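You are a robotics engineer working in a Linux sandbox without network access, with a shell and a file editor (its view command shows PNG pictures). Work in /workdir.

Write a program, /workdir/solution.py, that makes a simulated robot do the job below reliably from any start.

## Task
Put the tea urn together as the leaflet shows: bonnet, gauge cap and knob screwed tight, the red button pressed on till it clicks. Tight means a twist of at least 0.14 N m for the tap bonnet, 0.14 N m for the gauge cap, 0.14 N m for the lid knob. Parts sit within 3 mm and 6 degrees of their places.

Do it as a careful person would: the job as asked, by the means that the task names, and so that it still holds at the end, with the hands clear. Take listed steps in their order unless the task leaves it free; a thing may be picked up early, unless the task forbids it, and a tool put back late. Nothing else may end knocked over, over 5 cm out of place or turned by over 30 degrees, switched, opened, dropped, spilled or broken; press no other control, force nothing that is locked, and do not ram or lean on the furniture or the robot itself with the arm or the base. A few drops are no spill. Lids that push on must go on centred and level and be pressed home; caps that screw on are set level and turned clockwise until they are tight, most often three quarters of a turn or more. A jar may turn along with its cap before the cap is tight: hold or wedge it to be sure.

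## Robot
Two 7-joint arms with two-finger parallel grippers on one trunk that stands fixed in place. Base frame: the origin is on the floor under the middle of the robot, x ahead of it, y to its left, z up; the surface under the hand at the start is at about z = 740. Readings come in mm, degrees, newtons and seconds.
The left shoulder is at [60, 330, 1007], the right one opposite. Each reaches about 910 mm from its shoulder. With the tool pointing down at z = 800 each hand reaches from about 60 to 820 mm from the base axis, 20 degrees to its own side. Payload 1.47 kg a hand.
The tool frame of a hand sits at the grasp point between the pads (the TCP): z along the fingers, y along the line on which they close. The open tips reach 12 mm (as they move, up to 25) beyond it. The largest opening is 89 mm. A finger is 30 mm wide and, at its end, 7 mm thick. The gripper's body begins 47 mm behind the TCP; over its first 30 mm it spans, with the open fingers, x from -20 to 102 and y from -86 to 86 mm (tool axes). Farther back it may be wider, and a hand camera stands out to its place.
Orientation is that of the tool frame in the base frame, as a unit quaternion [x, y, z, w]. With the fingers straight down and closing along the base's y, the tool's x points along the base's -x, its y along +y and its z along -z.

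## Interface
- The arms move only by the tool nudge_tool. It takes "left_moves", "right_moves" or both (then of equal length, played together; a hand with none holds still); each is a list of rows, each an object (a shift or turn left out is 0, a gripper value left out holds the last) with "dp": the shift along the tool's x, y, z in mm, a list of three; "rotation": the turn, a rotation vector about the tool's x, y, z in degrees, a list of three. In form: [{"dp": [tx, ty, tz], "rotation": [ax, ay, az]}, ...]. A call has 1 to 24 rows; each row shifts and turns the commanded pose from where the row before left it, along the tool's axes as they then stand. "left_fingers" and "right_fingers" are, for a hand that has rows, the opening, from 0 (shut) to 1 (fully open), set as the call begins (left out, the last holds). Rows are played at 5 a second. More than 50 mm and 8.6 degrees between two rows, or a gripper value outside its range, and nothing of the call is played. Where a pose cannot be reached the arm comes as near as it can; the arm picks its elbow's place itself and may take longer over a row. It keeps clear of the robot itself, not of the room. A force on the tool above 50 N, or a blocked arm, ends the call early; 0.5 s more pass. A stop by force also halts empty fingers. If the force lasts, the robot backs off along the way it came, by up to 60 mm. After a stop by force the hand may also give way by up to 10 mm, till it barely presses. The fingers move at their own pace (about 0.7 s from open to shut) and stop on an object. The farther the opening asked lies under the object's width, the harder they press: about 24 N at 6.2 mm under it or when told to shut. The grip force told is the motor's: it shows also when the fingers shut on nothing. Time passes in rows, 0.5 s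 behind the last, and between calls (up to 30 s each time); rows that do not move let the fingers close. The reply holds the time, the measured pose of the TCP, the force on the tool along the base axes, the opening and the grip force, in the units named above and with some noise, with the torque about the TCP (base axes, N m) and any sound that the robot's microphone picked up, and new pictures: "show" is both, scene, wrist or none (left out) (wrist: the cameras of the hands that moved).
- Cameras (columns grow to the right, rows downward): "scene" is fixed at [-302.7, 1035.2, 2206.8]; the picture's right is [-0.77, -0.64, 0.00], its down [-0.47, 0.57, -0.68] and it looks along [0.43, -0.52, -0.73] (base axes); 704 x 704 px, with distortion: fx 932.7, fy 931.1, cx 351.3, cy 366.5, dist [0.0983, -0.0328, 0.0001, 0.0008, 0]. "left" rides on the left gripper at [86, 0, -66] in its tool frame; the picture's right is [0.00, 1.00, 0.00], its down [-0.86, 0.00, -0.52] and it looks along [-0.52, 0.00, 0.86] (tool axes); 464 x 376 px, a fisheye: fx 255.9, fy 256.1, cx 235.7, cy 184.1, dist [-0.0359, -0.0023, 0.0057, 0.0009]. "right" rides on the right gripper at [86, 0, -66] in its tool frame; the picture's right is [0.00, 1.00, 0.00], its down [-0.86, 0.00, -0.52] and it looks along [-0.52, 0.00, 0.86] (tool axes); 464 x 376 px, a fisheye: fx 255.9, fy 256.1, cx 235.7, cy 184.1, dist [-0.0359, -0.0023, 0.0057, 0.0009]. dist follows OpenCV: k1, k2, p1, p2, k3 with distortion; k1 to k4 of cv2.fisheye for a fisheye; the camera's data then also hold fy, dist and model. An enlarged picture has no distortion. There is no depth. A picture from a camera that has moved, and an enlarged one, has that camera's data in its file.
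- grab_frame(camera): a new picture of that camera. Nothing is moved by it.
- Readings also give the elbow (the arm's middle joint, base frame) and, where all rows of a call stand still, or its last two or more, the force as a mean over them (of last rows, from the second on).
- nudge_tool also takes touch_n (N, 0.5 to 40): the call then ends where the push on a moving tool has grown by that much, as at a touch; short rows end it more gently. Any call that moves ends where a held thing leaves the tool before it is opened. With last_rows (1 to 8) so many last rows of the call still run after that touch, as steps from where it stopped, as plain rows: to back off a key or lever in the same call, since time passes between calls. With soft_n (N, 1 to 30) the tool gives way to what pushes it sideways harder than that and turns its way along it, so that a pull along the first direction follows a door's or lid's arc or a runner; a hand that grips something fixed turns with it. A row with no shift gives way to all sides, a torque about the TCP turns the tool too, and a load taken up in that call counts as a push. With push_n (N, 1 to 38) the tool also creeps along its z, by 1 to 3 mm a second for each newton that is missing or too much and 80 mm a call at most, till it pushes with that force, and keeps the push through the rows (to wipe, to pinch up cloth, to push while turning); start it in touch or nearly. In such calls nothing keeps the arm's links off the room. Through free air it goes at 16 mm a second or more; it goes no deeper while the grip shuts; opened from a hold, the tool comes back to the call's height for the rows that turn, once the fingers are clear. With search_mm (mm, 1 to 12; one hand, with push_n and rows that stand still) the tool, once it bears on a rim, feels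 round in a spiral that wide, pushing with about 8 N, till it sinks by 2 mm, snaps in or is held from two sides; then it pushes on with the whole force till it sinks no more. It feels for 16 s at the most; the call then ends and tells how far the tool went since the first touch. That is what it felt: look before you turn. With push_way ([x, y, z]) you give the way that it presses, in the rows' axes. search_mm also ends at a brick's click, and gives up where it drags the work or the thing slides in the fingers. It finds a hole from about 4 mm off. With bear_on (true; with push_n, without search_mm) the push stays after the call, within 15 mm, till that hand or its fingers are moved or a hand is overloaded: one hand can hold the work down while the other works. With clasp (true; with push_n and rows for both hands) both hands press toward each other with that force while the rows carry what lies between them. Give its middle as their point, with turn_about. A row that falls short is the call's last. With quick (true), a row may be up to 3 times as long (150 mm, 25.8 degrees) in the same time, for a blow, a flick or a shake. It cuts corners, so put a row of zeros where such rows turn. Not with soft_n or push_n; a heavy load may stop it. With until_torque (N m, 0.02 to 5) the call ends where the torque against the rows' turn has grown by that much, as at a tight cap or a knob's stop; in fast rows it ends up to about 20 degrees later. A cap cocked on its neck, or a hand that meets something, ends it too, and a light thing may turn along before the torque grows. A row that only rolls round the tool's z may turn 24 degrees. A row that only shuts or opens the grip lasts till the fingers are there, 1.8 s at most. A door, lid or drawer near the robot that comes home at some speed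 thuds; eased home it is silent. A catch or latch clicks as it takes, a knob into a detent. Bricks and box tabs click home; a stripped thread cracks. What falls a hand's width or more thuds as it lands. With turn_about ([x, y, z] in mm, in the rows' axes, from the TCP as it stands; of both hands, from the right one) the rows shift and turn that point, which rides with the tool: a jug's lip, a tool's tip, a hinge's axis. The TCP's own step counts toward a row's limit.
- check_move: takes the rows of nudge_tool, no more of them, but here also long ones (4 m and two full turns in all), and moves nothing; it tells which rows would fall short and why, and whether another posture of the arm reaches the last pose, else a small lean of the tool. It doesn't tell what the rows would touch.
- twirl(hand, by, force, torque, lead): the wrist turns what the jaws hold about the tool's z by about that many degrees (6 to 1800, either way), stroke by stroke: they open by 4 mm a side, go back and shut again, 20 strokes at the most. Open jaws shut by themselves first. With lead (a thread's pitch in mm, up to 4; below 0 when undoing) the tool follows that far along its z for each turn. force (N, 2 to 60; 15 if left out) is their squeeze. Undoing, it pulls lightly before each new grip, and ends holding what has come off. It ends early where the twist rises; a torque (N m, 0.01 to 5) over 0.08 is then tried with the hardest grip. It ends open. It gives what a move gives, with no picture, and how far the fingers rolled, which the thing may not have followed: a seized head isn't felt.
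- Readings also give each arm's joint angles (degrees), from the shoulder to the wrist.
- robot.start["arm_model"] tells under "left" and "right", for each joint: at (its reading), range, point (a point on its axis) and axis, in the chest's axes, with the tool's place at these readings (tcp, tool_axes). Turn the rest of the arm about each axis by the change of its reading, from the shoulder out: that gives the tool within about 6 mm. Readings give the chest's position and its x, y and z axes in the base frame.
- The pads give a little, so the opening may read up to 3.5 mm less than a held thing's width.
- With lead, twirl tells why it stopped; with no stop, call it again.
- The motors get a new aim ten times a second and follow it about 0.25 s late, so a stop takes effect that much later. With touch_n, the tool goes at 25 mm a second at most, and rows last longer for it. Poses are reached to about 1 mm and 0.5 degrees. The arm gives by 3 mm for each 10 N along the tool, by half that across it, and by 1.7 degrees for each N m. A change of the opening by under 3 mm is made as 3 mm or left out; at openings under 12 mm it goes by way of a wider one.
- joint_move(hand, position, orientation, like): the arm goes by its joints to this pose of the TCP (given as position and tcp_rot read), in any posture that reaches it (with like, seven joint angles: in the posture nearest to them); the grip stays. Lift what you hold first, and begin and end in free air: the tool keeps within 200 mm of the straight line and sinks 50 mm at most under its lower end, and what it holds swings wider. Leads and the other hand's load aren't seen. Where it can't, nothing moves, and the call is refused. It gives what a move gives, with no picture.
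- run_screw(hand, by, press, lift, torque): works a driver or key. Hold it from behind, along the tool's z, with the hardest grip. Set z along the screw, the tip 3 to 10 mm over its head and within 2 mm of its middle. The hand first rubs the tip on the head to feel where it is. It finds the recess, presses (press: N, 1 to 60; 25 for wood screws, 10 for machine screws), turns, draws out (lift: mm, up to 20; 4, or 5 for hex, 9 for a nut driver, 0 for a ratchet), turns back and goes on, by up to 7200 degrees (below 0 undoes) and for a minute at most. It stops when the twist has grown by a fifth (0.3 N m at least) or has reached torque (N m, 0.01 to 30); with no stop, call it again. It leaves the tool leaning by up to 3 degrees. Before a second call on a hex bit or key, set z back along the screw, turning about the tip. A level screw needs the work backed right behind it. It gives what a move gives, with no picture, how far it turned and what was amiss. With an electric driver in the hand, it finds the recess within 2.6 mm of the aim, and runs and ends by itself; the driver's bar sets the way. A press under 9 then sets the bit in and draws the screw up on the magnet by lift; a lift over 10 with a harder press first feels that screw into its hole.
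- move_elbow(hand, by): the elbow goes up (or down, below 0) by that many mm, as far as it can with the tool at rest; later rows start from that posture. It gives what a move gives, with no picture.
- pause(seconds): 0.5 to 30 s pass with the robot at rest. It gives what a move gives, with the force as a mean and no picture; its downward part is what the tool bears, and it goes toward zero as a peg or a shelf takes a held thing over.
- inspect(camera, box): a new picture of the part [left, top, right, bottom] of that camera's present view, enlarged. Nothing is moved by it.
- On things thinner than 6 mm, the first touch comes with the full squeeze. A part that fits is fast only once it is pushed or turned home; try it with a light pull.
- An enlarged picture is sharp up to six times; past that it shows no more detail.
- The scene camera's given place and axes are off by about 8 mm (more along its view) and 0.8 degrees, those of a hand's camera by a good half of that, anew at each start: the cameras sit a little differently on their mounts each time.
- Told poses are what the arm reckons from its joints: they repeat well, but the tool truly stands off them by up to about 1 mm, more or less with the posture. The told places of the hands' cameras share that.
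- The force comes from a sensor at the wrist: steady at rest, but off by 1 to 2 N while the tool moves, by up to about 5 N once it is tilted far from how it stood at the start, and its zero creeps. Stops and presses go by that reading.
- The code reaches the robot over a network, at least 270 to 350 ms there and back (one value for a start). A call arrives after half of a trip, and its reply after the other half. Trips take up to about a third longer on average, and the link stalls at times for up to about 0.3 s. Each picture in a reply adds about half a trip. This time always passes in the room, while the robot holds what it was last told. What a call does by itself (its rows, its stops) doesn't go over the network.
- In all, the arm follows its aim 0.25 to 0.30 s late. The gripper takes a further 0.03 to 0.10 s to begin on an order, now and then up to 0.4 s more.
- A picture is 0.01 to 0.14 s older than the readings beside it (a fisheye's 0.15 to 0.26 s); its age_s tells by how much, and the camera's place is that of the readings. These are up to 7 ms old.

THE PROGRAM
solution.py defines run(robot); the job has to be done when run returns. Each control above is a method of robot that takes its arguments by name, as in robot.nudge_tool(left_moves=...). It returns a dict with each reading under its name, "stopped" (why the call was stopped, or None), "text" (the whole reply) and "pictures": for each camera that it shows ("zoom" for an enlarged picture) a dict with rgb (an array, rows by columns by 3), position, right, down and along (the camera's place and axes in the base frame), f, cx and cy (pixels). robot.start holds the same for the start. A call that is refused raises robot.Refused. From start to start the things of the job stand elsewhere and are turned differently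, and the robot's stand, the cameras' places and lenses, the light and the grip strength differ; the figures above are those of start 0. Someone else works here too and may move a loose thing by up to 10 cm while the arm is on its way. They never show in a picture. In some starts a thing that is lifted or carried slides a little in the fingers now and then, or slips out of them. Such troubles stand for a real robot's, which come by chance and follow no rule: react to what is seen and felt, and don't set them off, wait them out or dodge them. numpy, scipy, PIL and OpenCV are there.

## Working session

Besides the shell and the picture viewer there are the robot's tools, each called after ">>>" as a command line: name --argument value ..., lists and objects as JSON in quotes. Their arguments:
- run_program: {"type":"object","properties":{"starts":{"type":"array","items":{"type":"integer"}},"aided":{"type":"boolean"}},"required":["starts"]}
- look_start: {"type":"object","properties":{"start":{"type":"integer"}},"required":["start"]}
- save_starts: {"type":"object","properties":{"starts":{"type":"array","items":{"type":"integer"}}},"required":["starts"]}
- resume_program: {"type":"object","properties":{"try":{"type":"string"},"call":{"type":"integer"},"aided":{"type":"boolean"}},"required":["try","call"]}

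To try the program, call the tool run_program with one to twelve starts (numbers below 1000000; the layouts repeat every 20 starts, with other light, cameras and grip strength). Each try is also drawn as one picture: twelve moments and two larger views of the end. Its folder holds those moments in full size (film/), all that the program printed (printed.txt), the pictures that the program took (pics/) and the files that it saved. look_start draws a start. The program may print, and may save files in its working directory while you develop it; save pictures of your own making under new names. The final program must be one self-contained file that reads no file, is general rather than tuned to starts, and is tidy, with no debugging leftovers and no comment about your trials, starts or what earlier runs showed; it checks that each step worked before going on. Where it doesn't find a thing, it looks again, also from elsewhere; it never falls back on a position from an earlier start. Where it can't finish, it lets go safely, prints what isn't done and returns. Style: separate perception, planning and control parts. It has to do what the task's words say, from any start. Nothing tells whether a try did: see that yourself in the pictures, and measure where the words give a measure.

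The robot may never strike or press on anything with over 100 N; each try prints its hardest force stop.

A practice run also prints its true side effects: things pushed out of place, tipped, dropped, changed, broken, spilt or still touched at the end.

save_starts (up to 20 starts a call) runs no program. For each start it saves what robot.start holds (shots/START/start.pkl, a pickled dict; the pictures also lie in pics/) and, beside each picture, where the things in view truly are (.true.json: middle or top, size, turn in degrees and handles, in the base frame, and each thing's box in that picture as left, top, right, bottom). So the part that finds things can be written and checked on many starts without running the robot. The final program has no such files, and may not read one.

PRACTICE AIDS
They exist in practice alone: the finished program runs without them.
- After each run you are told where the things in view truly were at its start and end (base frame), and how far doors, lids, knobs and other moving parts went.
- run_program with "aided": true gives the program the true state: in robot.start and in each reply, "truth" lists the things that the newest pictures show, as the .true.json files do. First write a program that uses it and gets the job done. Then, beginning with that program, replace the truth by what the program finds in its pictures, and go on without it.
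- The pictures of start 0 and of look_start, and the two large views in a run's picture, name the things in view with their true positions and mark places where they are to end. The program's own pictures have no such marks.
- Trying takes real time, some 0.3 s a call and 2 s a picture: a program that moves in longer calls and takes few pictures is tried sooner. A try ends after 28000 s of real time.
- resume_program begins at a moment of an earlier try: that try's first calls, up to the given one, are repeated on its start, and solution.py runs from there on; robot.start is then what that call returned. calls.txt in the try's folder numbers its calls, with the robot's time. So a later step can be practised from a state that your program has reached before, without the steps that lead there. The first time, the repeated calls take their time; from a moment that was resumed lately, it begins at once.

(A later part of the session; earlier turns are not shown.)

```bash
cd /workdir && cat src/00_geometry.py src/10_models.py
```

```text
"""Puts the tea urn together in the leaflet's order.

Parts of this file: geometry, models, perception, planning, control, the job.
Units are mm, degrees, newtons and N m. A pose is a 4 x 4 matrix in the base frame.
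"""
import itertools
import math
from dataclasses import dataclass, field, replace
from functools import cached_property

import cv2
import numpy as np
from scipy.optimize import linear_sum_assignment
from scipy.spatial.transform import Rotation

# ======================================================================================
# Geometry
# ======================================================================================

UP = np.array([0.0, 0.0, 1.0])


def shift(x=0.0, y=0.0, z=0.0):
    pose = np.eye(4)
    pose[:3, 3] = x, y, z
    return pose


def turn(x=0.0, y=0.0, z=0.0):
    """The turn given by a rotation vector in degrees."""
    pose = np.eye(4)
    pose[:3, :3] = cv2.Rodrigues(np.radians([x, y, z]))[0]
    return pose


def nudge(values):
    """The pose of six values: a shift and a rotation vector."""
    return shift(*values[:3]) @ turn(*values[3:6])


def about(point, pose):
    """The same motion with this point for its origin."""
    return shift(*point) @ pose @ shift(*np.negative(point))


def inverse(pose):
    return np.linalg.inv(pose)


def apply(pose, points):
    return np.asarray(points, float) @ pose[:3, :3].T + pose[:3, 3]


def place_of(pose):
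    return pose[:3, 3].copy()


def rotation_of(pose):
    return np.degrees(Rotation.from_matrix(pose[:3, :3]).as_rotvec())


def yaw_of(pose):
    return math.degrees(math.atan2(pose[1, 0], pose[0, 0]))


def tilt_of(pose):
    return math.degrees(math.acos(np.clip(pose[2, 2], -1, 1)))


def wrap(angle, period=360.0):
    return (angle + period / 2) % period - period / 2


def norm(vector):
    return float(np.linalg.norm(vector))


def unit(vectors):
    return vectors / (np.linalg.norm(vectors, axis=-1, keepdims=True) + 1e-12)


def blend(first, second, share):
    """The pose that lies this share of the straight way from one pose to another."""
    pose = first @ turn(*(share * rotation_of(inverse(first) @ second)))
    pose[:3, 3] = (1 - share) * first[:3, 3] + share * second[:3, 3]
    return pose


def mismatch(first, second):
    """How far two poses are apart, a degree counting as a millimetre and a half."""
    return max(norm((first - second)[:3, 3]), 1.5 * norm(rotation_of(inverse(first) @ second)))


def line(first, last, step, swivel=8.0):
    """Poses along the straight way, at most a step and a swivel apart, the first left out."""
    count = math.ceil(max(norm((last - first)[:3, 3]) / step, norm(rotation_of(inverse(first) @ last)) / swivel, 1))
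    return [blend(first, last, (i + 1) / count) for i in range(count)]


def attitude(yaw, pitch=0.0):
    """Fingers down. At yaw 0 the camera is on the robot's side; pitch leans the hand to that side."""
    return turn(z=yaw) @ turn(y=180 - pitch)


@dataclass(frozen=True)
class Tube:
    """An upright cylinder, hollow if it has an inner radius."""
    outer: float
    low: float
    high: float
    inner: float = 0.0
    at: tuple = (0.0, 0.0)

    def distance(self, points):
        radius = np.hypot(points[..., 0] - self.at[0], points[..., 1] - self.at[1])
        across = np.maximum(radius - self.outer, self.inner - radius) if self.inner else radius - self.outer
        along = np.maximum(self.low - points[..., 2], points[..., 2] - self.high)
        return np.hypot(np.maximum(across, 0), np.maximum(along, 0)) + np.minimum(np.maximum(across, along), 0)

    def outline(self, eye):
        """Its two flanks, as an eye at this place sees them."""
        towards = eye[:2] - self.at
        lean = math.acos(min(1.0, self.outer / max(norm(towards), 1e-6)))
        angles = math.atan2(towards[1], towards[0]) + np.array([-lean, lean])
        sides = np.add(self.at, self.outer * np.stack([np.cos(angles), np.sin(angles)], axis=1))
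        return np.vstack([segment((*side, self.low), (*side, self.high)) for side in sides])

    def skin(self, step):
        return np.vstack([circle(self.outer, z, self.at, step)[:, :3] for z in spaced(self.low, self.high, step)])


@dataclass(frozen=True)
class Block:
    """A box given by its spans along x, y and z."""
    x: tuple
    y: tuple
    z: tuple

    def distance(self, points):
        spans = np.sort([self.x, self.y, self.z])
        beyond = np.maximum(spans[:, 0] - points, points - spans[:, 1])
        return np.linalg.norm(np.maximum(beyond, 0), axis=-1) + np.minimum(beyond.max(axis=-1), 0)

    def skin(self, step):
        points = np.array(list(itertools.product(*(spaced(*span, step) for span in (self.x, self.y, self.z)))))
        return points[self.distance(points) > -1e-6]


@dataclass(frozen=True)
class Puck:
    """An upright cylinder with rounded edges. One that is open below stands on something else."""
    outer: float
    low: float
    high: float
    rounding: float
    open_below: bool = False

    def distance(self, points):
        core = Tube(self.outer - self.rounding, self.low + self.rounding, self.high - self.rounding)
        return core.distance(points) - self.rounding

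    def skin(self, step):
        return Tube(self.outer, self.low, self.high).skin(step)

    def outline(self, eye):
        edges = [Tube(self.outer, self.low + self.rounding, self.high - self.rounding).outline(eye)]
        for end, side in [(self.high, 1), (self.low, -1)][:2 - self.open_below]:
            rows = circle(self.outer, end)
            outward, towards = rows[:, :3] * (1, 1, 0) / self.outer, eye - rows[:, :3]
            slope = np.arctan(-(towards * outward).sum(axis=1) / (towards[:, 2] + 1e-9))
            rows[:, :3] = outward * (self.outer - self.rounding * (1 - np.cos(slope)))[:, None]
            rows[:, 2] = end + self.rounding * (np.sin(slope) - side)
            edges.append(rows[side * slope > 0])
        return np.vstack(edges)


@dataclass(frozen=True)
class Ground:
    """Things of unknown height, given by each cell's distance from the ground that they cover."""
    gaps: np.ndarray
    corner: tuple
    step: float

    def distance(self, points):
        cells = ((points[:, :2] - self.corner) / self.step).astype(int)
        columns, rows = np.clip(cells, 0, np.array(self.gaps.shape[::-1]) - 1).T
        return self.gaps[rows, columns]


def spaced(first, last, step):
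    return np.linspace(first, last, math.ceil(abs(last - first) / step) + 1)


def circle(radius, z, at=(0.0, 0.0), step=None):
    """Edge points of a level circle, as rows of place and direction."""
    count = math.ceil(2 * math.pi * radius / step) if step else int(24 + radius)
    angle = np.arange(count) * 2 * math.pi / count
    cos, sin = np.cos(angle), np.sin(angle)
    return np.stack([at[0] + radius * cos, at[1] + radius * sin, 0 * cos + z, -sin, cos, 0 * cos], axis=1)


def segment(first, last):
    first, last = np.array(first, float), np.array(last, float)
    count = int(4 + norm(last - first) / 4)
    shares = np.linspace(0.1, 0.9, count)[:, None]
    return np.hstack([first + shares * (last - first), np.tile(unit(last - first), (count, 1))])


def rectangle(x, y, z):
    corners = [(x[0], y[0], z), (x[1], y[0], z), (x[1], y[1], z), (x[0], y[1], z)]
    return np.vstack([segment(corners[i - 1], corners[i]) for i in range(4)])


def uprights(xs, ys, z):
    return np.vstack([segment((x, y, z[0]), (x, y, z[1])) for x in xs for y in ys])


@dataclass(frozen=True)
class Shape:
    """Solids (they hide things and are kept clear of) and the edges that show in pictures.

    Pucks show their outlines, and the tubes listed as rounds their flanks, wherever the eye is.
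    """
    solids: list
    edges: list = ()
    rounds: list = ()

    def distance(self, points):
        return np.min([solid.distance(points) for solid in self.solids], axis=0)

    def skin(self, step=8.0):
        return np.vstack([solid.skin(step) for solid in self.solids])

    @cached_property
    def size(self):
        """How far it reaches from its origin."""
        return float(np.linalg.norm(self.skin(40), axis=1).max())

    def outline(self, eye):
        """The edge points that an eye at this place in the shape's frame would look for."""
        pucks = [solid for solid in self.solids if isinstance(solid, Puck)]
        return np.vstack([*self.edges, *(body.outline(eye) for body in (*pucks, *self.rounds))])

    def hides(self, points, eye):
        """Which points this shape hides from the eye, all in its own frame."""
        ways = unit(eye - points)
        ends = np.linalg.norm(eye - points, axis=1) - 5
        gone, hidden = np.full(len(points), 1.0), np.zeros(len(points), bool)
        for _ in range(40):
            clear = self.distance(points + gone[:, None] * ways)
            hidden |= (clear < -0.15) & (gone < ends)
            gone += np.maximum(clear, 0.7)
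        return hidden


# ======================================================================================
# Models: the urn, its parts and the hand
# ======================================================================================

TABLE = 740.0

# The urn's frame lies on the table under the middle of its body; the tap points along -x.
TAP, GAUGE, MIDDLE = (-140.0, 0.0), (0.0, -110.0), (0.0, 0.0)
TAP_TOP, GAUGE_TOP, SOCKET_TOP, RIM_TOP, LEDGE = 145.0, 256.0, 125.0, 251.0, 232.5


def both(span):
    return span, (-span[1], -span[0])


def mouth(outer, inner, top, depth, at=MIDDLE):
    wall = Tube(outer, top - depth, top, inner, at)
    return Shape([wall], [circle(outer, top, at), circle(inner, top, at)], [wall])


def hub_disc(radius, height):
    hub = Tube(9, 3, height, 5)
    return Shape([Tube(radius, 0, 3, 5), hub], [circle(radius, 3), circle(9, height), circle(5, height)], [hub])


PLATE = Shape(
    [Block((-186, 85), (-84, 84), (0, 6))] + [Block((-178, -101), y, (6, 12)) for y in both((29.9, 34))],
    [segment((-186, -84, z), (-186, 84, z)) for z in (0, 6)]
    + [segment((-186, y, 6), (-60, y, 6)) for y in (-84, 84)])
RAILS = Shape(
    PLATE.solids,
    PLATE.edges[1:] + [segment((-178, y, 11.6), (-101, y, 11.6)) for y in (-34, -30, 30, 34)]
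    + [uprights([-178.2], (-34.2, -29.8, 29.8, 34.2), (7, 11))])
TAP_MOUTH = mouth(12.6, 9.9, TAP_TOP, 17, TAP)
GAUGE_MOUTH = mouth(10.5, 7.9, GAUGE_TOP, 16, GAUGE)
GAUGE_SOCKET = mouth(10.5, 7.9, SOCKET_TOP, 16, GAUGE)
RIM = Shape([Tube(83.5, 228, RIM_TOP, 81), Tube(83.5, 228, LEDGE, 72)], [circle(83.5, RIM_TOP), circle(72, LEDGE)])
URN = Shape(
    [*PLATE.solids, *RIM.solids, Tube(75, 0, 110), Tube(75, 110, LEDGE, 72),
     Tube(12.6, 112, TAP_TOP, 9.9, TAP), Tube(6, 98, 112, 0, TAP), Block((-130, -70), (-7, 7), (116, 130)),
     Tube(10.5, 236, GAUGE_TOP, 7.9, GAUGE), Block((-5, 5), (-100, -82), (238, 247)),
     Tube(10.5, 103, SOCKET_TOP, 7.9, GAUGE), Block((-4, 4), (-100, -72), (110, 120))],
    [*PLATE.edges, *RIM.edges, *TAP_MOUTH.edges, *GAUGE_MOUTH.edges])

PAN = Shape(
    [Block((-37.4, 37.4), (-27.9, 27.9), (0, 3))]
    + [Block(x, (-27.9, 27.9), (0, 20)) for x in both((34.5, 37.4))]
    + [Block((-37.4, 37.4), y, (0, 20)) for y in both((25, 27.9))],
    [rectangle((-37.4, 37.4), (-27.9, 27.9), z) for z in (0, 20)] + [rectangle((-34.5, 34.5), (-25, 25), 20)])
GRID = Shape(
    [Block((-33.5, 33.5), (-24, 24), (11, 14))]
    + [Block((-33.5, 33.5), y, (0, 14)) for y in both((21, 24))]
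    + [Block(x, (-8, 8), (14, 27)) for x in both((29.5, 33.5))],
    [rectangle((-33.5, 33.5), (-24, 24), 14)] + [rectangle(x, (-8, 8), 27) for x in both((29.5, 33.5))]
    + [rectangle((-33.5, 33.5), y, 0) for y in both((21, 24))]
    + [segment((x, -21, 11), (x, 21, 11)) for x in (-33.5, 33.5)]
    + [uprights((-33.5, 33.5), (-24, -21, 21, 24), (0, 12)), uprights((-33, -29.5, 29.5, 33), (-8, 8), (15, 27))])
PLUNGER = Shape([Puck(8.2, 0, 12, 0.1), Puck(4.05, 11, 46, 1.4, open_below=True)])
SPRING = Shape([Puck(7.05, 0.3, 12.5, 0.1)])
BONNET = Shape([Puck(16.9, 0, 16.3, 2)], [circle(4.7, 16.3)])
BUTTON = Shape([Puck(10.9, 0, 14, 1.6)])
GLASS = Shape([Tube(6, 0, 155, 3)], [circle(6, 155), circle(3.2, 155), circle(6, 0)], [Tube(6, 0, 155)])
HOLDER = Shape([Block((-25, 25), (-25, 25), (0, 35))], [rectangle((-25, 25), (-25, 25), 35)])
CAP = Shape([Puck(15, 0, 27.8, 1.3)])
STEM = Shape([Tube(25, 0, 5), Tube(13, 52, 55), Tube(4.5, 0, 118), Tube(3, 0, 122)],
             [circle(25, 5), circle(13, 55), circle(3, 122)], [Tube(4.5, 12, 52), Tube(4.5, 55, 118)])
BASKET = Shape([Tube(55, 0, 45, 53), Tube(55, 0, 3.5, 5)], [circle(55, 45), circle(4.9, 3.5), circle(55, 0)])
RING = Shape([Tube(79.5, 0, 10, 72)], [circle(radius, z) for radius in (72, 79.5) for z in (0, 10)])
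LID = Shape([Tube(79.7, 0, 3), Tube(40, 0, 14), Tube(10, 0, 29), Tube(2.5, 0, 39)],
            [circle(79.7, 3), circle(10, 29), circle(2.5, 39)], [Tube(10, 19, 29), Tube(2.5, 29, 39)])
KNOB = Shape([Puck(18, 0, 22, 2)])

# The upper ends of fitted parts that others go over, in the parts' own frames.
PLUNGER_TIP = Shape([Puck(4.05, 28, 46, 1.4, open_below=True)])
STEM_TIP = Shape([Tube(4.5, 100, 118), Tube(3, 100, 122)], [circle(3, 122)], [Tube(4.5, 104, 118)])
STUD = Shape(LID.solids[2:], LID.edges[1:], LID.rounds)


@dataclass(frozen=True)
class Gate:
    """Something that a part has to pass on its way down."""
    shape: Shape
    level: float                    # how high the part's foot is when the two meet
    place: tuple = (0.0, 0.0, 0.0)  # of the shape, in the urn's frame


@dataclass(frozen=True, eq=False)
class Part:
    """A part of the urn. Its frame lies in the middle of its foot."""
    name: str
    shape: Shape
    site: tuple            # where its foot belongs, in the urn's frame
    gates: tuple
    width: float           # what the pads take between them
    floor: float           # how far down on it the finger tips may reach
    pitches: tuple         # how far the hand may lean while it holds it
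    grips: tuple = ((0.0, 0.0),)
    oblong: bool = False
    colour: str = None     # for telling it from things of like shape
    stands: float = 0.0    # height of its foot above the table while it waits
    drop: float = 0.0      # how far above its site the fingers have to let it go
    thread: float = 0.0    # how far it sinks as it is screwed on
    lead: float = 2.0      # how far it sinks with each turn
    push: float = 4.0      # how hard it is pressed down as it is tightened
    aside: float = 0.0     # how far it is held aside so that it doesn't hide its gates
    tilts: tuple = (0,)    # how it may lie after a fall, turned about its x
    marks: list = ()       # more edges, which tell these ways apart
    waist: float = None    # where along its z it is held to be turned upright

    @cached_property
    def skin(self):
        return self.shape.skin()

    @cached_property
    def all_round(self):
        return replace(self.shape, edges=[*self.shape.edges, *self.marks])

    def lying(self, tilt):
        """Its pose with this tilt on a level ground, its middle over the origin."""
        pose = turn(x=tilt) @ shift(z=-self.height / 2)
        return shift(z=-apply(pose, self.skin)[:, 2].min()) @ pose

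    @cached_property
    def girth(self):
        """How wide it is along its x at the waist."""
        skin = self.shape.skin(1.5)
        return float(np.ptp(skin[abs(skin[:, 2] - self.waist) < 1, 0]))

    @property
    def tipping(self):
        """The tilt from which it would surely still fall back onto its foot."""
        return 0.6 * math.degrees(math.atan2(self.skin[:, 1].max(), self.height / 2))

    @property
    def sign(self):
        """The shape that it is found by on the table."""
        return HOLDER if self.stands else self.shape

    @property
    def radius(self):
        return float(np.hypot(*self.skin[:, :2].T).max())

    @property
    def height(self):
        return float(self.skin[:, 2].max())

    @property
    def rest(self):
        """How high its foot is at the end of the way down."""
        return self.site[2] + self.drop + self.thread

    @property
    def hover(self):
        """Where it is held, from its site, while the hand looks at both."""
        foot = 290 if self.aside else max(54, self.gates[0].level + 12 + 0.4 * self.radius)
        return np.array([-30.0 * self.oblong, 0, foot - self.site[2]])

    @property
    def over(self):
        """How high its foot is as it comes in over its site."""
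        return max(self.gates[0].level, RIM_TOP if self.aside else 0) + 11

    @property
    def entry(self):
        """From where the hand comes to that place: the pan and its grid go in under the tap."""
        return np.array([-32.0 * self.oblong, 0, 0])


PAN_SITE, PLUNGER_SITE, STEM_SITE, LID_SITE = (*TAP, 6), (*TAP, 122), (*MIDDLE, 110), (*MIDDLE, 242.7)
OVER_STEM, INTO_RIM = (Gate(STEM_TIP, 232, STEM_SITE),), (Gate(RIM, RIM_TOP),)
LEANING, ANY_LEAN, TUMBLING = (10, 18), (0, 12, 24), (0, 90, 180)
PARTS = [
    Part("drip pan", PAN, PAN_SITE, (Gate(RAILS, 12.5),),
         width=56, floor=9, pitches=(32,), grips=((-29, 0),), oblong=True,
         tilts=TUMBLING, marks=[uprights((-37.4, 37.4), (-27.9, 27.9), (0, 20))], waist=10),
    Part("drip grid", GRID, (*TAP, 10), (Gate(PAN, 26, PAN_SITE),),
         width=16, floor=18.3, pitches=(28,), grips=((-31.5, 0),), oblong=True,
         tilts=(*TUMBLING, 141), marks=[segment((-33.5, y, 11), (33.5, y, 11)) for y in (-21, 21)], waist=13),
    Part("tap plunger", PLUNGER, PLUNGER_SITE, (Gate(TAP_MOUTH, TAP_TOP),),
         width=8, floor=30, pitches=LEANING,
         tilts=(0, 97), waist=28),
    Part("tap spring", SPRING, (*TAP, 134), (Gate(PLUNGER_TIP, 168, PLUNGER_SITE),),
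         width=14, floor=5, pitches=LEANING, drop=8,
         tilts=(0, 90), marks=[circle(5.4, z) for z in (0.3, 12.5)] + [circle(7.05, z) for z in (2.5, 5, 7.5, 10)], waist=6.4),
    Part("tap bonnet", BONNET, (*TAP, 136), (Gate(PLUNGER_TIP, 156, PLUNGER_SITE), Gate(TAP_MOUTH, TAP_TOP)),
         width=34, floor=2.5, pitches=LEANING, colour="black", thread=6,
         tilts=TUMBLING, marks=[circle(12.9, 0)], waist=8),
    Part("red tap button", BUTTON, (*TAP, 159), (Gate(PLUNGER_TIP, 168, PLUNGER_SITE),),
         width=22, floor=3, pitches=LEANING, colour="red",
         tilts=TUMBLING, marks=[circle(4.2, 0)], waist=7),
    Part("gauge tube", GLASS, (*GAUGE, 116), (Gate(GAUGE_MOUTH, GAUGE_TOP), Gate(GAUGE_SOCKET, SOCKET_TOP)),
         width=12, floor=141, pitches=(*ANY_LEAN, 36), stands=5, drop=3,
         tilts=(0, 90, 105), marks=[circle(3.2, 0)], waist=140),
    Part("gauge cap", CAP, (*GAUGE, 248), (Gate(GAUGE_MOUTH, GAUGE_TOP + 0.4),),
         width=30, floor=12, pitches=ANY_LEAN, colour="blue", thread=6,
         tilts=TUMBLING, marks=[circle(10.9, 0)], waist=14),
    Part("pump stem", STEM, STEM_SITE, INTO_RIM,
         width=9, floor=100, pitches=ANY_LEAN,
         tilts=(0, 100), marks=[circle(25, 0), circle(13, 52)], waist=85),
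    Part("leaf basket", BASKET, (*MIDDLE, 165), OVER_STEM,
         width=5, floor=34, pitches=(0,), grips=((0, 53), (0, -53)), drop=15, aside=60),
    Part("white filter disc", hub_disc(49, 32), (*MIDDLE, 169), OVER_STEM,
         width=18, floor=17, pitches=(0, 12), aside=55),
    Part("water spreader", hub_disc(57, 16), (*MIDDLE, 210), OVER_STEM,
         width=18, floor=5, pitches=(0, 12), aside=60),
    Part("sealing ring", RING, (*MIDDLE, LEDGE), INTO_RIM,
         width=9, floor=5, pitches=(0,), grips=((0, 75), (0, -75)), drop=15),
    Part("urn lid", LID, LID_SITE, INTO_RIM,
         width=20, floor=19, pitches=(0, 12), aside=35),
    Part("lid knob", KNOB, (*MIDDLE, 271.5), (Gate(STUD, 281.5, LID_SITE),),
         width=36, floor=5, pitches=ANY_LEAN, colour="black", thread=5, lead=1.25, push=14,
         tilts=TUMBLING, marks=[circle(3.1, 0)], waist=11),
]
(DRIP_PAN, DRIP_GRID, TAP_PLUNGER, TAP_SPRING, TAP_BONNET, TAP_BUTTON, GAUGE_TUBE, GAUGE_CAP, PUMP_STEM,
 LEAF_BASKET, FILTER_DISC, SPREADER, SEALING_RING, URN_LID, LID_KNOB) = PARTS

# The robot's own stand, from the table's level under its middle, and an arm's base under its shoulder.
PLATFORM = Shape([Block((-300, 155), (-700, 700), (-100, 0))])
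ARM_BASE = Shape([Tube(85, 0, 340)])

FULL_OPENING = 88.8
PAD_HALF_WIDTH = 16.0


def tip_reach(gap):
    """How far the finger tips reach beyond the TCP: they swing on links 55 mm long."""
    return math.sqrt(55 ** 2 - (35.5 - (FULL_OPENING - gap) / 2) ** 2) - 30.0


def gripper_shape(gap):
    """The gripper, in the tool frame."""
    tip, side = tip_reach(gap), gap / 2
    solids = [Block((-26, 26), (-51, 51), (-85, -47)), Block((-37, 37), (-51, 51), (-185, -85)),
              Block((-56, -32), (-17, 17), (-120, -83))]
    joint, knuckle = np.array([side + 11, tip - 47]), np.array([48 + 0.385 * gap, -44 - 0.34 * gap])
    solids += [Block((-16, 16), y, (tip - 41, tip)) for y in both((side, side + 7))]
    solids += [Block((-11, 11), y, (tip - 54, tip - 9)) for y in both((side, side + 14))]
    for share in np.linspace(0, 1, 4):
        y, z = joint + share * (knuckle - joint)
        solids += [Block((-10, 10), span, (z - 12, z + 7)) for span in both((y - 7, y + 7))]
    return Shape(solids)


def hand_shape(gap):
    """The gripper with its camera."""
    return Shape([*gripper_shape(gap).solids, Block((90, 110), (-13, 13), (-100, -67)), Block((37, 90), (-13, 13), (-125, -80))])
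```

```bash
cd /workdir && cat src/20_perception.py
```

```text
# ======================================================================================
# Perception: fitting the models' edges to pictures
# ======================================================================================

def edge_field(image, floor):
    """The direction of the edge at each pixel, its angle doubled; about 1 long where the edge is clear."""
    dx, dy = (cv2.Sobel(image, cv2.CV_32F, *order, scale=1 / 8) for order in ((1, 0), (0, 1)))
    xx, yy, xy = ((a * b).sum(axis=2) for a, b in ((dx, dx), (dy, dy), (dx, dy)))
    return np.dstack([yy - xx, -2 * xy]) / (xx + yy + floor ** 2)[..., None]


def doubled(directions):
    """Directions in a plane, in the form in which an edge field holds them."""
    x, y = unit(directions).T
    return np.stack([x * x - y * y, 2 * x * y], axis=1)


class View:
    """One picture with its camera."""

    def __init__(self, picture, place, mount, blockers=()):
        self.rgb = picture["rgb"]
        self.fisheye = picture.get("model") == "fisheye"
        self.focal = np.array([picture["f"], picture.get("fy", picture["f"])])
        self.centre = np.array([picture["cx"], picture["cy"]])
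        self.bend = picture.get("dist")
        self.told = shift(*place)
        self.told[:3, :3] = Rotation.from_matrix(np.stack([picture[k] for k in ("right", "down", "along")], 1)).as_matrix()
        self.pose = self.told @ mount
        self.blockers = list(blockers)
        self.grain = 1.0 if self.fisheye else 1.6
        self.image = cv2.GaussianBlur(np.sqrt(self.rgb.astype(np.float32) * 255), (0, 0), 0.75 * self.grain)
        steps = np.linalg.norm(self.image[:, 1:] - self.image[:, :-1], axis=2)
        self.noise = max(float(np.percentile(steps, 35)), 0.3)
        self.blurs = {}

    def blurred_edges(self, blur):
        if blur not in self.blurs:
            self.blurs[blur] = cv2.GaussianBlur(edge_field(self.image, 3 * self.noise), (0, 0), blur)
        return self.blurs[blur]

    def pixels(self, points):
        """Where points given in the camera's frame show."""
        if self.fisheye:
            off = np.hypot(points[..., 0], points[..., 1]) + 1e-9
            angle = np.arctan2(off, points[..., 2])
            flat = points[..., :2] * (angle * np.polyval([*self.bend[::-1], 1], angle ** 2) / off)[..., None]
        else:
            flat = points[..., :2] / np.maximum(points[..., 2:], 1.0)
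        return flat * self.focal + self.centre

    def project(self, points):
        return self.pixels(apply(inverse(self.pose), points))

    def inside(self, pixels, margin=3):
        height, width = self.rgb.shape[:2]
        within = (pixels > margin).all(-1) & (pixels < (width - 1 - margin, height - 1 - margin)).all(-1)
        return within & (np.linalg.norm(pixels - self.centre, axis=-1) < 250) if self.fisheye else within

    def tint(self):
        """Each pixel's brightness, redness and blueness, counted from those of the blue table."""
        red, green, blue = cv2.split(np.log(cv2.GaussianBlur(self.rgb.astype(np.float32), (0, 0), 1.0) + 4))
        tint = np.dstack([green, red - green, blue - green])
        return tint - np.median(tint[abs(blue - red - np.percentile(blue - red, 88)) < 0.08], axis=0)

    def clear(self):
        """One for the pixels in which no blocker shows, else zero."""
        mask = np.ones(self.rgb.shape[:2], np.float32)
        for shape, pose in self.blockers:
            for solid in shape.solids:
                points = apply(inverse(self.pose) @ pose, solid.skin(15))
                points = points[unit(points)[:, 2] > 0.3]
                if len(points):
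                    cv2.fillConvexPoly(mask, cv2.convexHull(self.pixels(points).astype(np.int32)), 0)
        return cv2.erode(mask, np.ones((5, 5), np.uint8))

    def edge_points(self, shape, pose):
        """The shape's edge points, in its own frame, that this view should show."""
        eye = apply(inverse(pose), place_of(self.pose))
        rows = shape.outline(eye)
        rows = rows[self.inside(self.project(apply(pose, rows[:, :3])))]
        for blocker, where in [(shape, pose), *self.blockers]:
            back = inverse(where)
            rows = rows[~blocker.hides(apply(back @ pose, rows[:, :3]), apply(back, place_of(self.pose)))]
        return rows

    def nearest_edges(self, pixels, normals, reach):
        """How far along each normal the best edge lies, and how far it stands out of the noise."""
        offsets = np.arange(-reach - 1, reach + 1.01, 0.5) * self.grain
        spots = (pixels[:, None] + normals[:, None] * offsets[:, None]).astype(np.float32)
        along = np.stack([-normals[:, 1], normals[:, 0]], 1)[:, None].astype(np.float32) * self.grain
        profile = sum(cv2.remap(self.image, spots + k * along, None, cv2.INTER_CUBIC, borderMode=cv2.BORDER_REPLICATE)
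                      for k in (-1, 0, 1)) / 3
        slope = np.linalg.norm(profile[:, 2:] - profile[:, :-2], axis=2) / self.grain
        before, here, after, offsets = slope[:, :-2], slope[:, 1:-1], slope[:, 2:], offsets[2:-2]
        merit = here * (here >= after) * (here > before) * np.exp(-0.5 * (offsets / (0.6 * reach * self.grain)) ** 2)
        best = np.arange(len(pixels)), merit.argmax(axis=1)
        fine = 0.25 * (before[best] - after[best]) / np.minimum(before[best] - 2 * here[best] + after[best], -1e-6)
        found = merit[best] > 0
        return (offsets[best[1]] / self.grain + fine) * found, here[best] * found / self.noise


@dataclass
class Fit:
    values: np.ndarray
    support: float   # the share of the edge points that lie on an edge in the picture
    count: int = 0


def fit_edges(sightings, model, spread, values, reaches):
    """Finds the values for which the shapes' edges lie on the edges in the pictures.

    Sightings are pairs of view and shape. model(values) sets the views' poses, if it has a say in
    them, and gives each shape's pose. The values are expected within their spread around zero.
    """
    def project(trial, ahead=0.0):
        return [view.project(apply(pose, rows[:, :3] + ahead * rows[:, 3:])) / view.grain
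                for (view, _), pose, rows in zip(sightings, model(trial), edges)]

    for reach in reaches:
        edges = [view.edge_points(shape, pose) for (view, shape), pose in zip(sightings, model(values))]
        if sum(map(len, edges)) < 12:
            return Fit(values, 0.0)
        pixels = project(values)
        normals = [unit(ahead - here)[:, ::-1] * (1, -1) for here, ahead in zip(pixels, project(values, 0.1))]
        found = [view.nearest_edges(here * view.grain, normal, reach)
                 for (view, _), here, normal in zip(sightings, pixels, normals) if len(here)]
        offsets, strengths = (np.concatenate(column) for column in zip(*found))
        pixels, normals = np.vstack(pixels), np.vstack(normals)
        slopes = np.stack([((np.vstack(project(values + step)) - pixels) * normals).sum(1) / 0.01
                           for step in 0.01 * np.eye(len(values))], axis=1)
        trust = np.clip(strengths / 3 - 0.6, 0, 1)
        step = np.zeros(len(values))
        for _ in range(6):
            misses = offsets - slopes @ step
            weights = trust / (1 + (misses / (0.25 * reach)) ** 2) ** 2
            normal_matrix = slopes.T @ (slopes * weights[:, None]) + np.diag(spread ** -2)
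            step = np.linalg.solve(normal_matrix, slopes.T @ (weights * offsets) - values / spread ** 2)
        values = values + step
    model(values)
    return Fit(values, float(np.mean(trust * (abs(misses) < 0.6 * reach))), len(trust))


def sweep(view, shape, model, spread, grid, blur):
    """For each row of the grid, in spreads, how well the shape's edges run along edges in the picture."""
    pose = model(0 * spread)
    rows = view.edge_points(shape, pose)
    if len(rows) < 12:
        return np.zeros(len(grid))
    pixels = view.project(apply(pose, rows[:, :3]))
    ways = doubled(view.project(apply(pose, rows[:, :3] + 0.1 * rows[:, 3:])) - pixels)
    slopes = np.stack([view.project(apply(model(values), rows[:, :3])) - pixels for values in np.diag(spread)])
    spots = (pixels + np.tensordot(grid, slopes, 1)).astype(np.float32)
    return (cv2.remap(view.blurred_edges(blur), spots, None, cv2.INTER_LINEAR) * ways).sum(axis=2).mean(axis=1)


def scan(view, shape, model, spread):
    """Of a grid of values, the ones at which most of the shape's edges run along edges in the picture."""
    points = view.edge_points(shape, model(0 * spread))[:, :3]
    if len(points) < 12:
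        return 0 * spread
    pixels = view.project(apply(model(0 * spread), points))
    spans = np.array([norm(view.project(apply(model(values), points)) - pixels) for values in np.diag(spread)])
    spans, step = spans / math.sqrt(len(points)), 1.5 * view.grain
    while np.prod(2 * (3 * spans // step) + 1) > 9000:
        step *= 1.1
    grid = np.array(list(itertools.product(*(np.arange(-(3 * span // step), 3 * span // step + 1) * step / span for span in spans))))
    scores = sweep(view, shape, model, spread, grid, step / 2)
    return grid[np.argmax(scores / max(scores.max(), 1e-3) - 0.02 * (grid ** 2).sum(axis=1))] * spread


def refine(views, shape, pose, spread, pivot=(0, 0, 0)):
    """Fits a shape's pose and tells the share of its edges that show.

    The spread tells how far it may shift along its own axes and turn about them, at the pivot.
    """
    free = np.flatnonzero(spread)
    spread = np.array(spread, float)[free]

    def moved(values):
        return pose @ about(pivot, nudge(np.eye(6)[free].T @ values))

    fit = fit_edges([(view, shape) for view in views], lambda values: [moved(values)] * len(views), spread,
                    scan(views[0], shape, moved, spread), (6, 4, 3, 2, 1.5))
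    return moved(fit.values), fit.support


# Brightness, redness and blueness of surfaces, counted from the table's.
PALETTE = {"table": (0, 0, 0), "grey": (0.1, 0.2, -0.18), "black": (-0.6, 0.18, -0.15),
           "red": (-0.5, 1.1, -0.2), "blue": (-0.3, -0.3, 0.3), "green": (0, 0, -0.9)}


def likeness(tint, colour):
    """How sure it is that a tint is of this colour rather than of another one."""
    odds = {name: np.exp(-np.linalg.norm((tint - values) * (0.4, 1, 1), axis=-1) / 0.05) for name, values in PALETTE.items()}
    return odds[colour] / sum(odds.values())


class Chart:
    """Several views, laid onto level planes over a patch of the table."""

    def __init__(self, views, low, high, step):
        self.views, self.step = views, step
        self.x, self.y = (np.arange(low[i], high[i], 4 * step)[:, None] + step * np.arange(4) for i in range(2))
        self.nodes = np.meshgrid(self.x.mean(axis=1), self.y.mean(axis=1))
        self.x, self.y = self.x.ravel(), self.y.ravel()
        self.clears, self.tints = [view.clear() for view in views], [view.tint() for view in views]
        self.planes = {}

    def laid(self, layers, height):
        """For each view, its layer on the plane at this height, and how well it sees each spot."""
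        nodes = np.dstack([*self.nodes, np.full_like(self.nodes[0], TABLE + height)])
        for view, layer, clear in zip(self.views, layers, self.clears):
            pixels = view.project(nodes)
            near = view.inside(pixels, 6) * np.minimum(1, 450 / np.linalg.norm(nodes - place_of(view.pose), axis=2)) ** 3
            pixels, near = (cv2.resize(coarse.astype(np.float32), None, fx=4, fy=4) for coarse in (pixels, near))
            flat, seen = (cv2.remap(image, pixels, None, cv2.INTER_LINEAR) for image in (layer, clear))
            yield flat, (seen * near)[..., None]

    def edges(self, height):
        if height not in self.planes:
            total, count = 0.0, 0.15
            for view, (flat, weight) in zip(self.views, self.laid([view.image for view in self.views], height)):
                total, count = total + weight * edge_field(flat, 4 * view.noise), count + weight
            self.planes[height] = total / count
        return self.planes[height]

    def mean(self, layers, height):
        laid = list(self.laid(layers, height))
        return sum(flat.reshape(*weight.shape[:2], -1) * weight for flat, weight in laid) / (sum(weight for _, weight in laid) + 0.02)

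    @cached_property
    def bare(self):
        """Where at least one view shows the table itself."""
        return np.any([(np.linalg.norm(flat[..., 1:], axis=2) < 0.1) & (weight[..., 0] > 0.1)
                       for flat, weight in self.laid(self.tints, 0)], axis=0)

    @cached_property
    def colours(self):
        """The tint of whatever lies flat on the table."""
        return self.mean(self.tints, 6)

    def changes(self, earlier, things):
        """Middle and length of each patch that has newly been covered by something other than these things."""
        change = np.linalg.norm((self.colours - earlier.colours) * (0.4, 1, 1), axis=2)
        new = (np.minimum(change, np.linalg.norm(self.colours[..., 1:], axis=2)) > 0.06) & ~self.footprints(things, 4)
        new = cv2.morphologyEx(new.astype(np.uint8), cv2.MORPH_OPEN, np.ones((3, 3), np.uint8))
        new = cv2.morphologyEx(new, cv2.MORPH_CLOSE, np.ones((9, 9), np.uint8))
        for outline in cv2.findContours(new, cv2.RETR_EXTERNAL, cv2.CHAIN_APPROX_NONE)[0]:
            (column, row), sides, _ = cv2.minAreaRect(outline)
            yield np.array([self.x[0] + column * self.step, self.y[0] + row * self.step, TABLE]), max(sides) * self.step

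    def footprints(self, things, margin):
        """Where these things stand, with a margin round each."""
        mask = np.zeros(self.bare.shape, np.uint8)
        for shape, pose in things:
            cells = (apply(pose, shape.skin(15))[:, :2] - (self.x[0], self.y[0])) / self.step
            outline = cv2.convexHull(cells.astype(np.int32))
            cv2.polylines(cv2.fillConvexPoly(mask, outline, 1), [outline], True, 1, int(2 * margin / self.step))
        return mask > 0

    def ground(self, covered):
        covered = covered.astype(np.uint8)
        outside, inside = (cv2.distanceTransform(mask, cv2.DIST_L2, 3) for mask in (1 - covered, covered))
        return Ground(np.minimum(outside - inside, 1000) * self.step, (self.x[0], self.y[0]), self.step)

    def unknown(self, things):
        """The ground that something other than these things covers, and the ground that is not on the table."""
        bare = cv2.morphologyEx(self.bare.astype(np.uint8), cv2.MORPH_OPEN, np.ones((15, 15), np.uint8))
        table = cv2.fillConvexPoly(0 * bare, cv2.convexHull(cv2.findNonZero(bare)), 1)
        covered = ((table > bare) & ~self.footprints(things, 25)).astype(np.uint8)
        return self.ground(cv2.morphologyEx(covered, cv2.MORPH_OPEN, np.ones((21, 21), np.uint8))), self.ground(1 - table)

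    def gather(self, layer, offsets, weights):
        """For each spot, the weighted sum of the layer at these offsets from it."""
        cells = np.round(offsets[:, :2] / self.step).astype(int)
        half = abs(cells).max()
        kernel = np.zeros((2 * half + 1, 2 * half + 1), np.float32)
        np.add.at(kernel, tuple((cells + half).T[::-1]), weights)
        return cv2.filter2D(layer.astype(np.float32), -1, kernel, borderType=cv2.BORDER_CONSTANT)

    def match(self, shape, yaw=0.0):
        """For each spot, how well the shape's level edges would fit if it stood there."""
        rows = shape.outline(500 * UP)
        rows = rows[(abs(rows[:, 5]) < 0.1) & ~shape.hides(rows[:, :3], 500 * UP)]
        places, ways = apply(turn(z=yaw), rows[:, :3]), doubled(apply(turn(z=yaw), rows[:, 3:])[:, :2])
        heights = np.round(places[:, 2])
        return sum(self.gather(self.edges(height)[..., i], places[heights == height], ways[heights == height, i])
                   for height in np.unique(heights) for i in range(2)) / len(rows)

    def spot(self, row, column):
        return shift(self.x[column], self.y[row], TABLE)

    def peaks(self, scores, count):
        """Rows and columns of the highest local peaks."""
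        peaks = np.argwhere(scores >= cv2.dilate(scores, np.ones((15, 15), np.uint8)))
        return peaks[np.argsort(-scores[tuple(peaks.T)])[:count]]


def find_rim(views, low, high, step):
    """Where the urn stands, roughly."""
    chart = Chart(views, low, high, step)
    return chart.spot(*chart.peaks(chart.match(RIM), 1)[0])


def rate_spots(chart, part):
    """For each spot, how well the part would fit there, and at which yaw."""
    yaws = np.arange(0, 180 if part.oblong else 90 if part.stands else 1, 6)
    matches = np.stack([chart.match(part.sign, yaw) for yaw in yaws])
    around = circle(np.hypot(*part.sign.skin()[:, :2].T).max() + 9, 0)
    scores = matches.max(axis=0) * np.minimum(1, 0.25 + chart.gather(chart.bare, around, 1 / len(around)))
    if part.colour:
        tint = cv2.GaussianBlur(chart.mean(chart.tints, 0.7 * part.height), (0, 0), 0.3 * part.radius / chart.step)
        scores *= 0.25 + 0.75 * likeness(tint, part.colour)
    elif part.sign.size < 20:   # too small for its edges alone: it also has to be a speck on the bare table
        specks = [(np.linalg.norm(tint[..., 1:], axis=2) > 0.07).astype(np.float32) for tint in chart.tints]
        speck = cv2.GaussianBlur(chart.mean(specks, part.height / 2), (0, 0), 0.4 * part.radius / chart.step)
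        scores = np.sqrt(np.maximum(scores, 0) * speck) * (1 - chart.gather(speck, 1.15 * around, 1 / len(around))) ** 2
    return scores.astype(np.float32), yaws[matches.argmax(axis=0)]


def share_out(chart, ratings):
    """Gives each part one of the likely spots, each spot once. Tells the pose of its sign and its score."""
    spots, reach = [], int(12 / chart.step)
    for peak in itertools.chain(*zip(*(chart.peaks(scores, 8) for scores, _ in ratings.values()))):
        if all(norm(peak - spot) > 2 * reach for spot in spots):
            spots.append(peak)

    def best_near(scores, spot):
        low = np.maximum(spot - reach, 0)
        window = scores[low[0]:spot[0] + reach + 1, low[1]:spot[1] + reach + 1]
        return tuple(low + np.unravel_index(window.argmax(), window.shape))

    merits = np.array([[scores[best_near(scores, spot)] for spot in spots] for scores, _ in ratings.values()])
    for index, choice in zip(*linear_sum_assignment(-merits ** 2)):
        part, (scores, yaws) = list(ratings.items())[index]
        cell = best_near(scores, spots[choice])
        yield part, chart.spot(*cell) @ turn(z=yaws[cell]), scores[cell]


def find_parts(chart, parts, known, misses):
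    """The poses of those parts that show, the large ones being looked for first.

    Known things cover their ground. Misses are pairs of a part and a place where it turned out not to be.
    """
    found, known = {}, list(known)
    for large, least in (True, 0.35), (False, 0.2):
        ratings = {part: rate_spots(chart, part) for part in parts if (part.sign.size > 40) == large}
        for part, (scores, _) in ratings.items():
            scores[chart.footprints(known, 8)] = 0
            scores[chart.footprints([(SPRING, pose) for missed, pose in misses if missed is part], 8)] *= 0.6
        for part, pose, score in share_out(chart, ratings) if ratings else ():
            log('spot', part.name, '%.2f' % score, place_of(pose)[:2])
            if score > least:
                found[part] = pose @ shift(z=part.stands)
                known.append((part.sign, pose))
    return found


def calibrate(views, urn):
    """How a camera sits on its mount, and where the urn stands, from views of the urn from all sides."""
    def model(values):
        for view in views:
            view.pose = view.told @ nudge(values[:6])
        return [urn @ nudge([*values[6:8], 0, 0, 0, values[8]])] * len(views)

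    def guess(depth):
        """First values, from where the rim shows in each view if the camera sits this much farther ahead."""
        start = depth * np.eye(9)[2]
        model(start)
        rims = [find_rim([view], place_of(urn) - 140, place_of(urn) + 140, 2.0) for view in views]
        slopes = [np.hstack([-(inverse(urn) @ view.told)[:2, :3], np.zeros((2, 3)), np.eye(2, 3)]) for view in views]
        misses = [place_of(inverse(urn) @ rim)[:2] for rim in rims]
        return start + np.linalg.lstsq(np.vstack(slopes), np.concatenate(misses), rcond=0.05)[0]

    spread, fits = np.array([6, 6, 10, 0.6, 0.6, 0.6, 20, 20, 2]), []
    for depth in 0, -11, 11, -22, 22:
        fits.append(fit_edges([(view, URN) for view in views], model, spread, guess(depth), (14, 12, 10, 8, 6, 4, 3, 2, 1.5, 1.5)))
        log('   calfit', depth, fits[-1].values, '%.2f' % fits[-1].support)
        if fits[-1].support > 0.75:
            break
    fit = max(fits, key=lambda fit: fit.support)
    return nudge(fit.values[:6]), model(fit.values)[0], fit.support


def find_in_hand(view, part, expected, tool):
    """The pose of a held part, which may have slid or swivelled between the pads; None if it doesn't show."""
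    pads = apply(inverse(expected) @ tool, (0, 0, 15))
    swivel = 1.0 * (part.oblong or abs(pads[1]) > 10)
    as_taken, support = refine([view], part.shape, expected, (1.5, 0.3, 0.3, 0.7, 1, swivel), pads)
    slid, more = refine([view], part.shape, expected, (3, 0, 3, 0, 5, 0), pads)
    slid, more = refine([view], part.shape, slid, (1.0, 0.3, 1.0, 0.7, 2, swivel), pads)
    log('   inhand', part.name, '%.2f %.2f' % (support, more), place_of(inverse(expected) @ slid), rotation_of(inverse(expected) @ slid))
    if max(support, more) < 0.25:
        return None
    return slid if more > support + 0.12 else as_taken


def guess_lying(views, part, point, tilt):
    """The three likeliest poses of a part that lies with this tilt near a point on the table."""
    reach, guesses, chosen = np.full(2, 10 + 0.15 * part.shape.size), [], {}
    grid = np.array(list(itertools.product(np.linspace(-1, 1, 25), repeat=2)))
    blur = norm(np.diff(views[0].project([point, point + (*reach, 0)]), axis=0)) / 30
    for yaw in range(0, 360 if tilt % 180 else 180 if part.oblong else 1, 6):
        pose = shift(*point[:2], TABLE) @ turn(z=yaw) @ part.lying(tilt)
        scores = sum(sweep(view, part.all_round, lambda values: shift(*values) @ pose, reach, grid, blur) for view in views)
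        guesses.append((scores.max(), yaw, shift(*reach * grid[scores.argmax()]) @ pose))
    for _, yaw, pose in sorted(guesses, key=lambda guess: -guess[0]):
        if all(abs(wrap(yaw - other)) > 25 for other in chosen):
            chosen[yaw] = pose
    return list(chosen.values())[:3]


def fit_lying(views, part, guess):
    """Fits a part's pose in all six ways. Each view may be off by a little on its own."""
    def moved(values):
        return about(apply(guess, (0, 0, part.height / 2)), nudge(values)) @ guess

    def model(values):
        pose = moved(values)
        return [shift(*view.pose[:3, :2] @ aside) @ pose for view, aside in zip(views, values[6:].reshape(-1, 2))]

    spread = np.array([2, 2, 3, 6, 6, 6] + [0.3, 0.3] * len(views))
    fit = fit_edges([(view, part.all_round) for view in views], model, spread, 0 * spread, (10, 8, 6, 4, 3, 3))
    log('   lying', round(tilt_of(guess)), round(yaw_of(guess)), '%.0f %.2f' % (fit.count * (fit.support - 0.5), fit.support), fit.values)
    return moved(fit.values), fit


def find_lying(views, part, point):
    """The pose of a part that lies any way up near this point on the table, or None if it doesn't show there."""
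    fits = [fit_lying(views, part, guess) for tilt in part.tilts for guess in guess_lying(views, part, point, tilt)]
    pose, fit = max(fits, key=lambda pair: pair[1].count * (pair[1].support - 0.5))
    if (pose[2, 2] > 0) and part.shape.size * norm(pose[:2, 2]) < 2.5:
        pose = shift(*place_of(pose)) @ turn(z=yaw_of(pose))
    lowest = apply(pose, part.skin)[:, 2].min() - TABLE
    log('   found', part.name, apply(pose, (0, 0, part.height / 2)), 'tilt %.0f low %.1f sup %.2f' % (tilt_of(pose), lowest, fit.support))
    return shift(z=-lowest * (abs(lowest) < 3)) @ pose if fit.support > 0.7 else None
```

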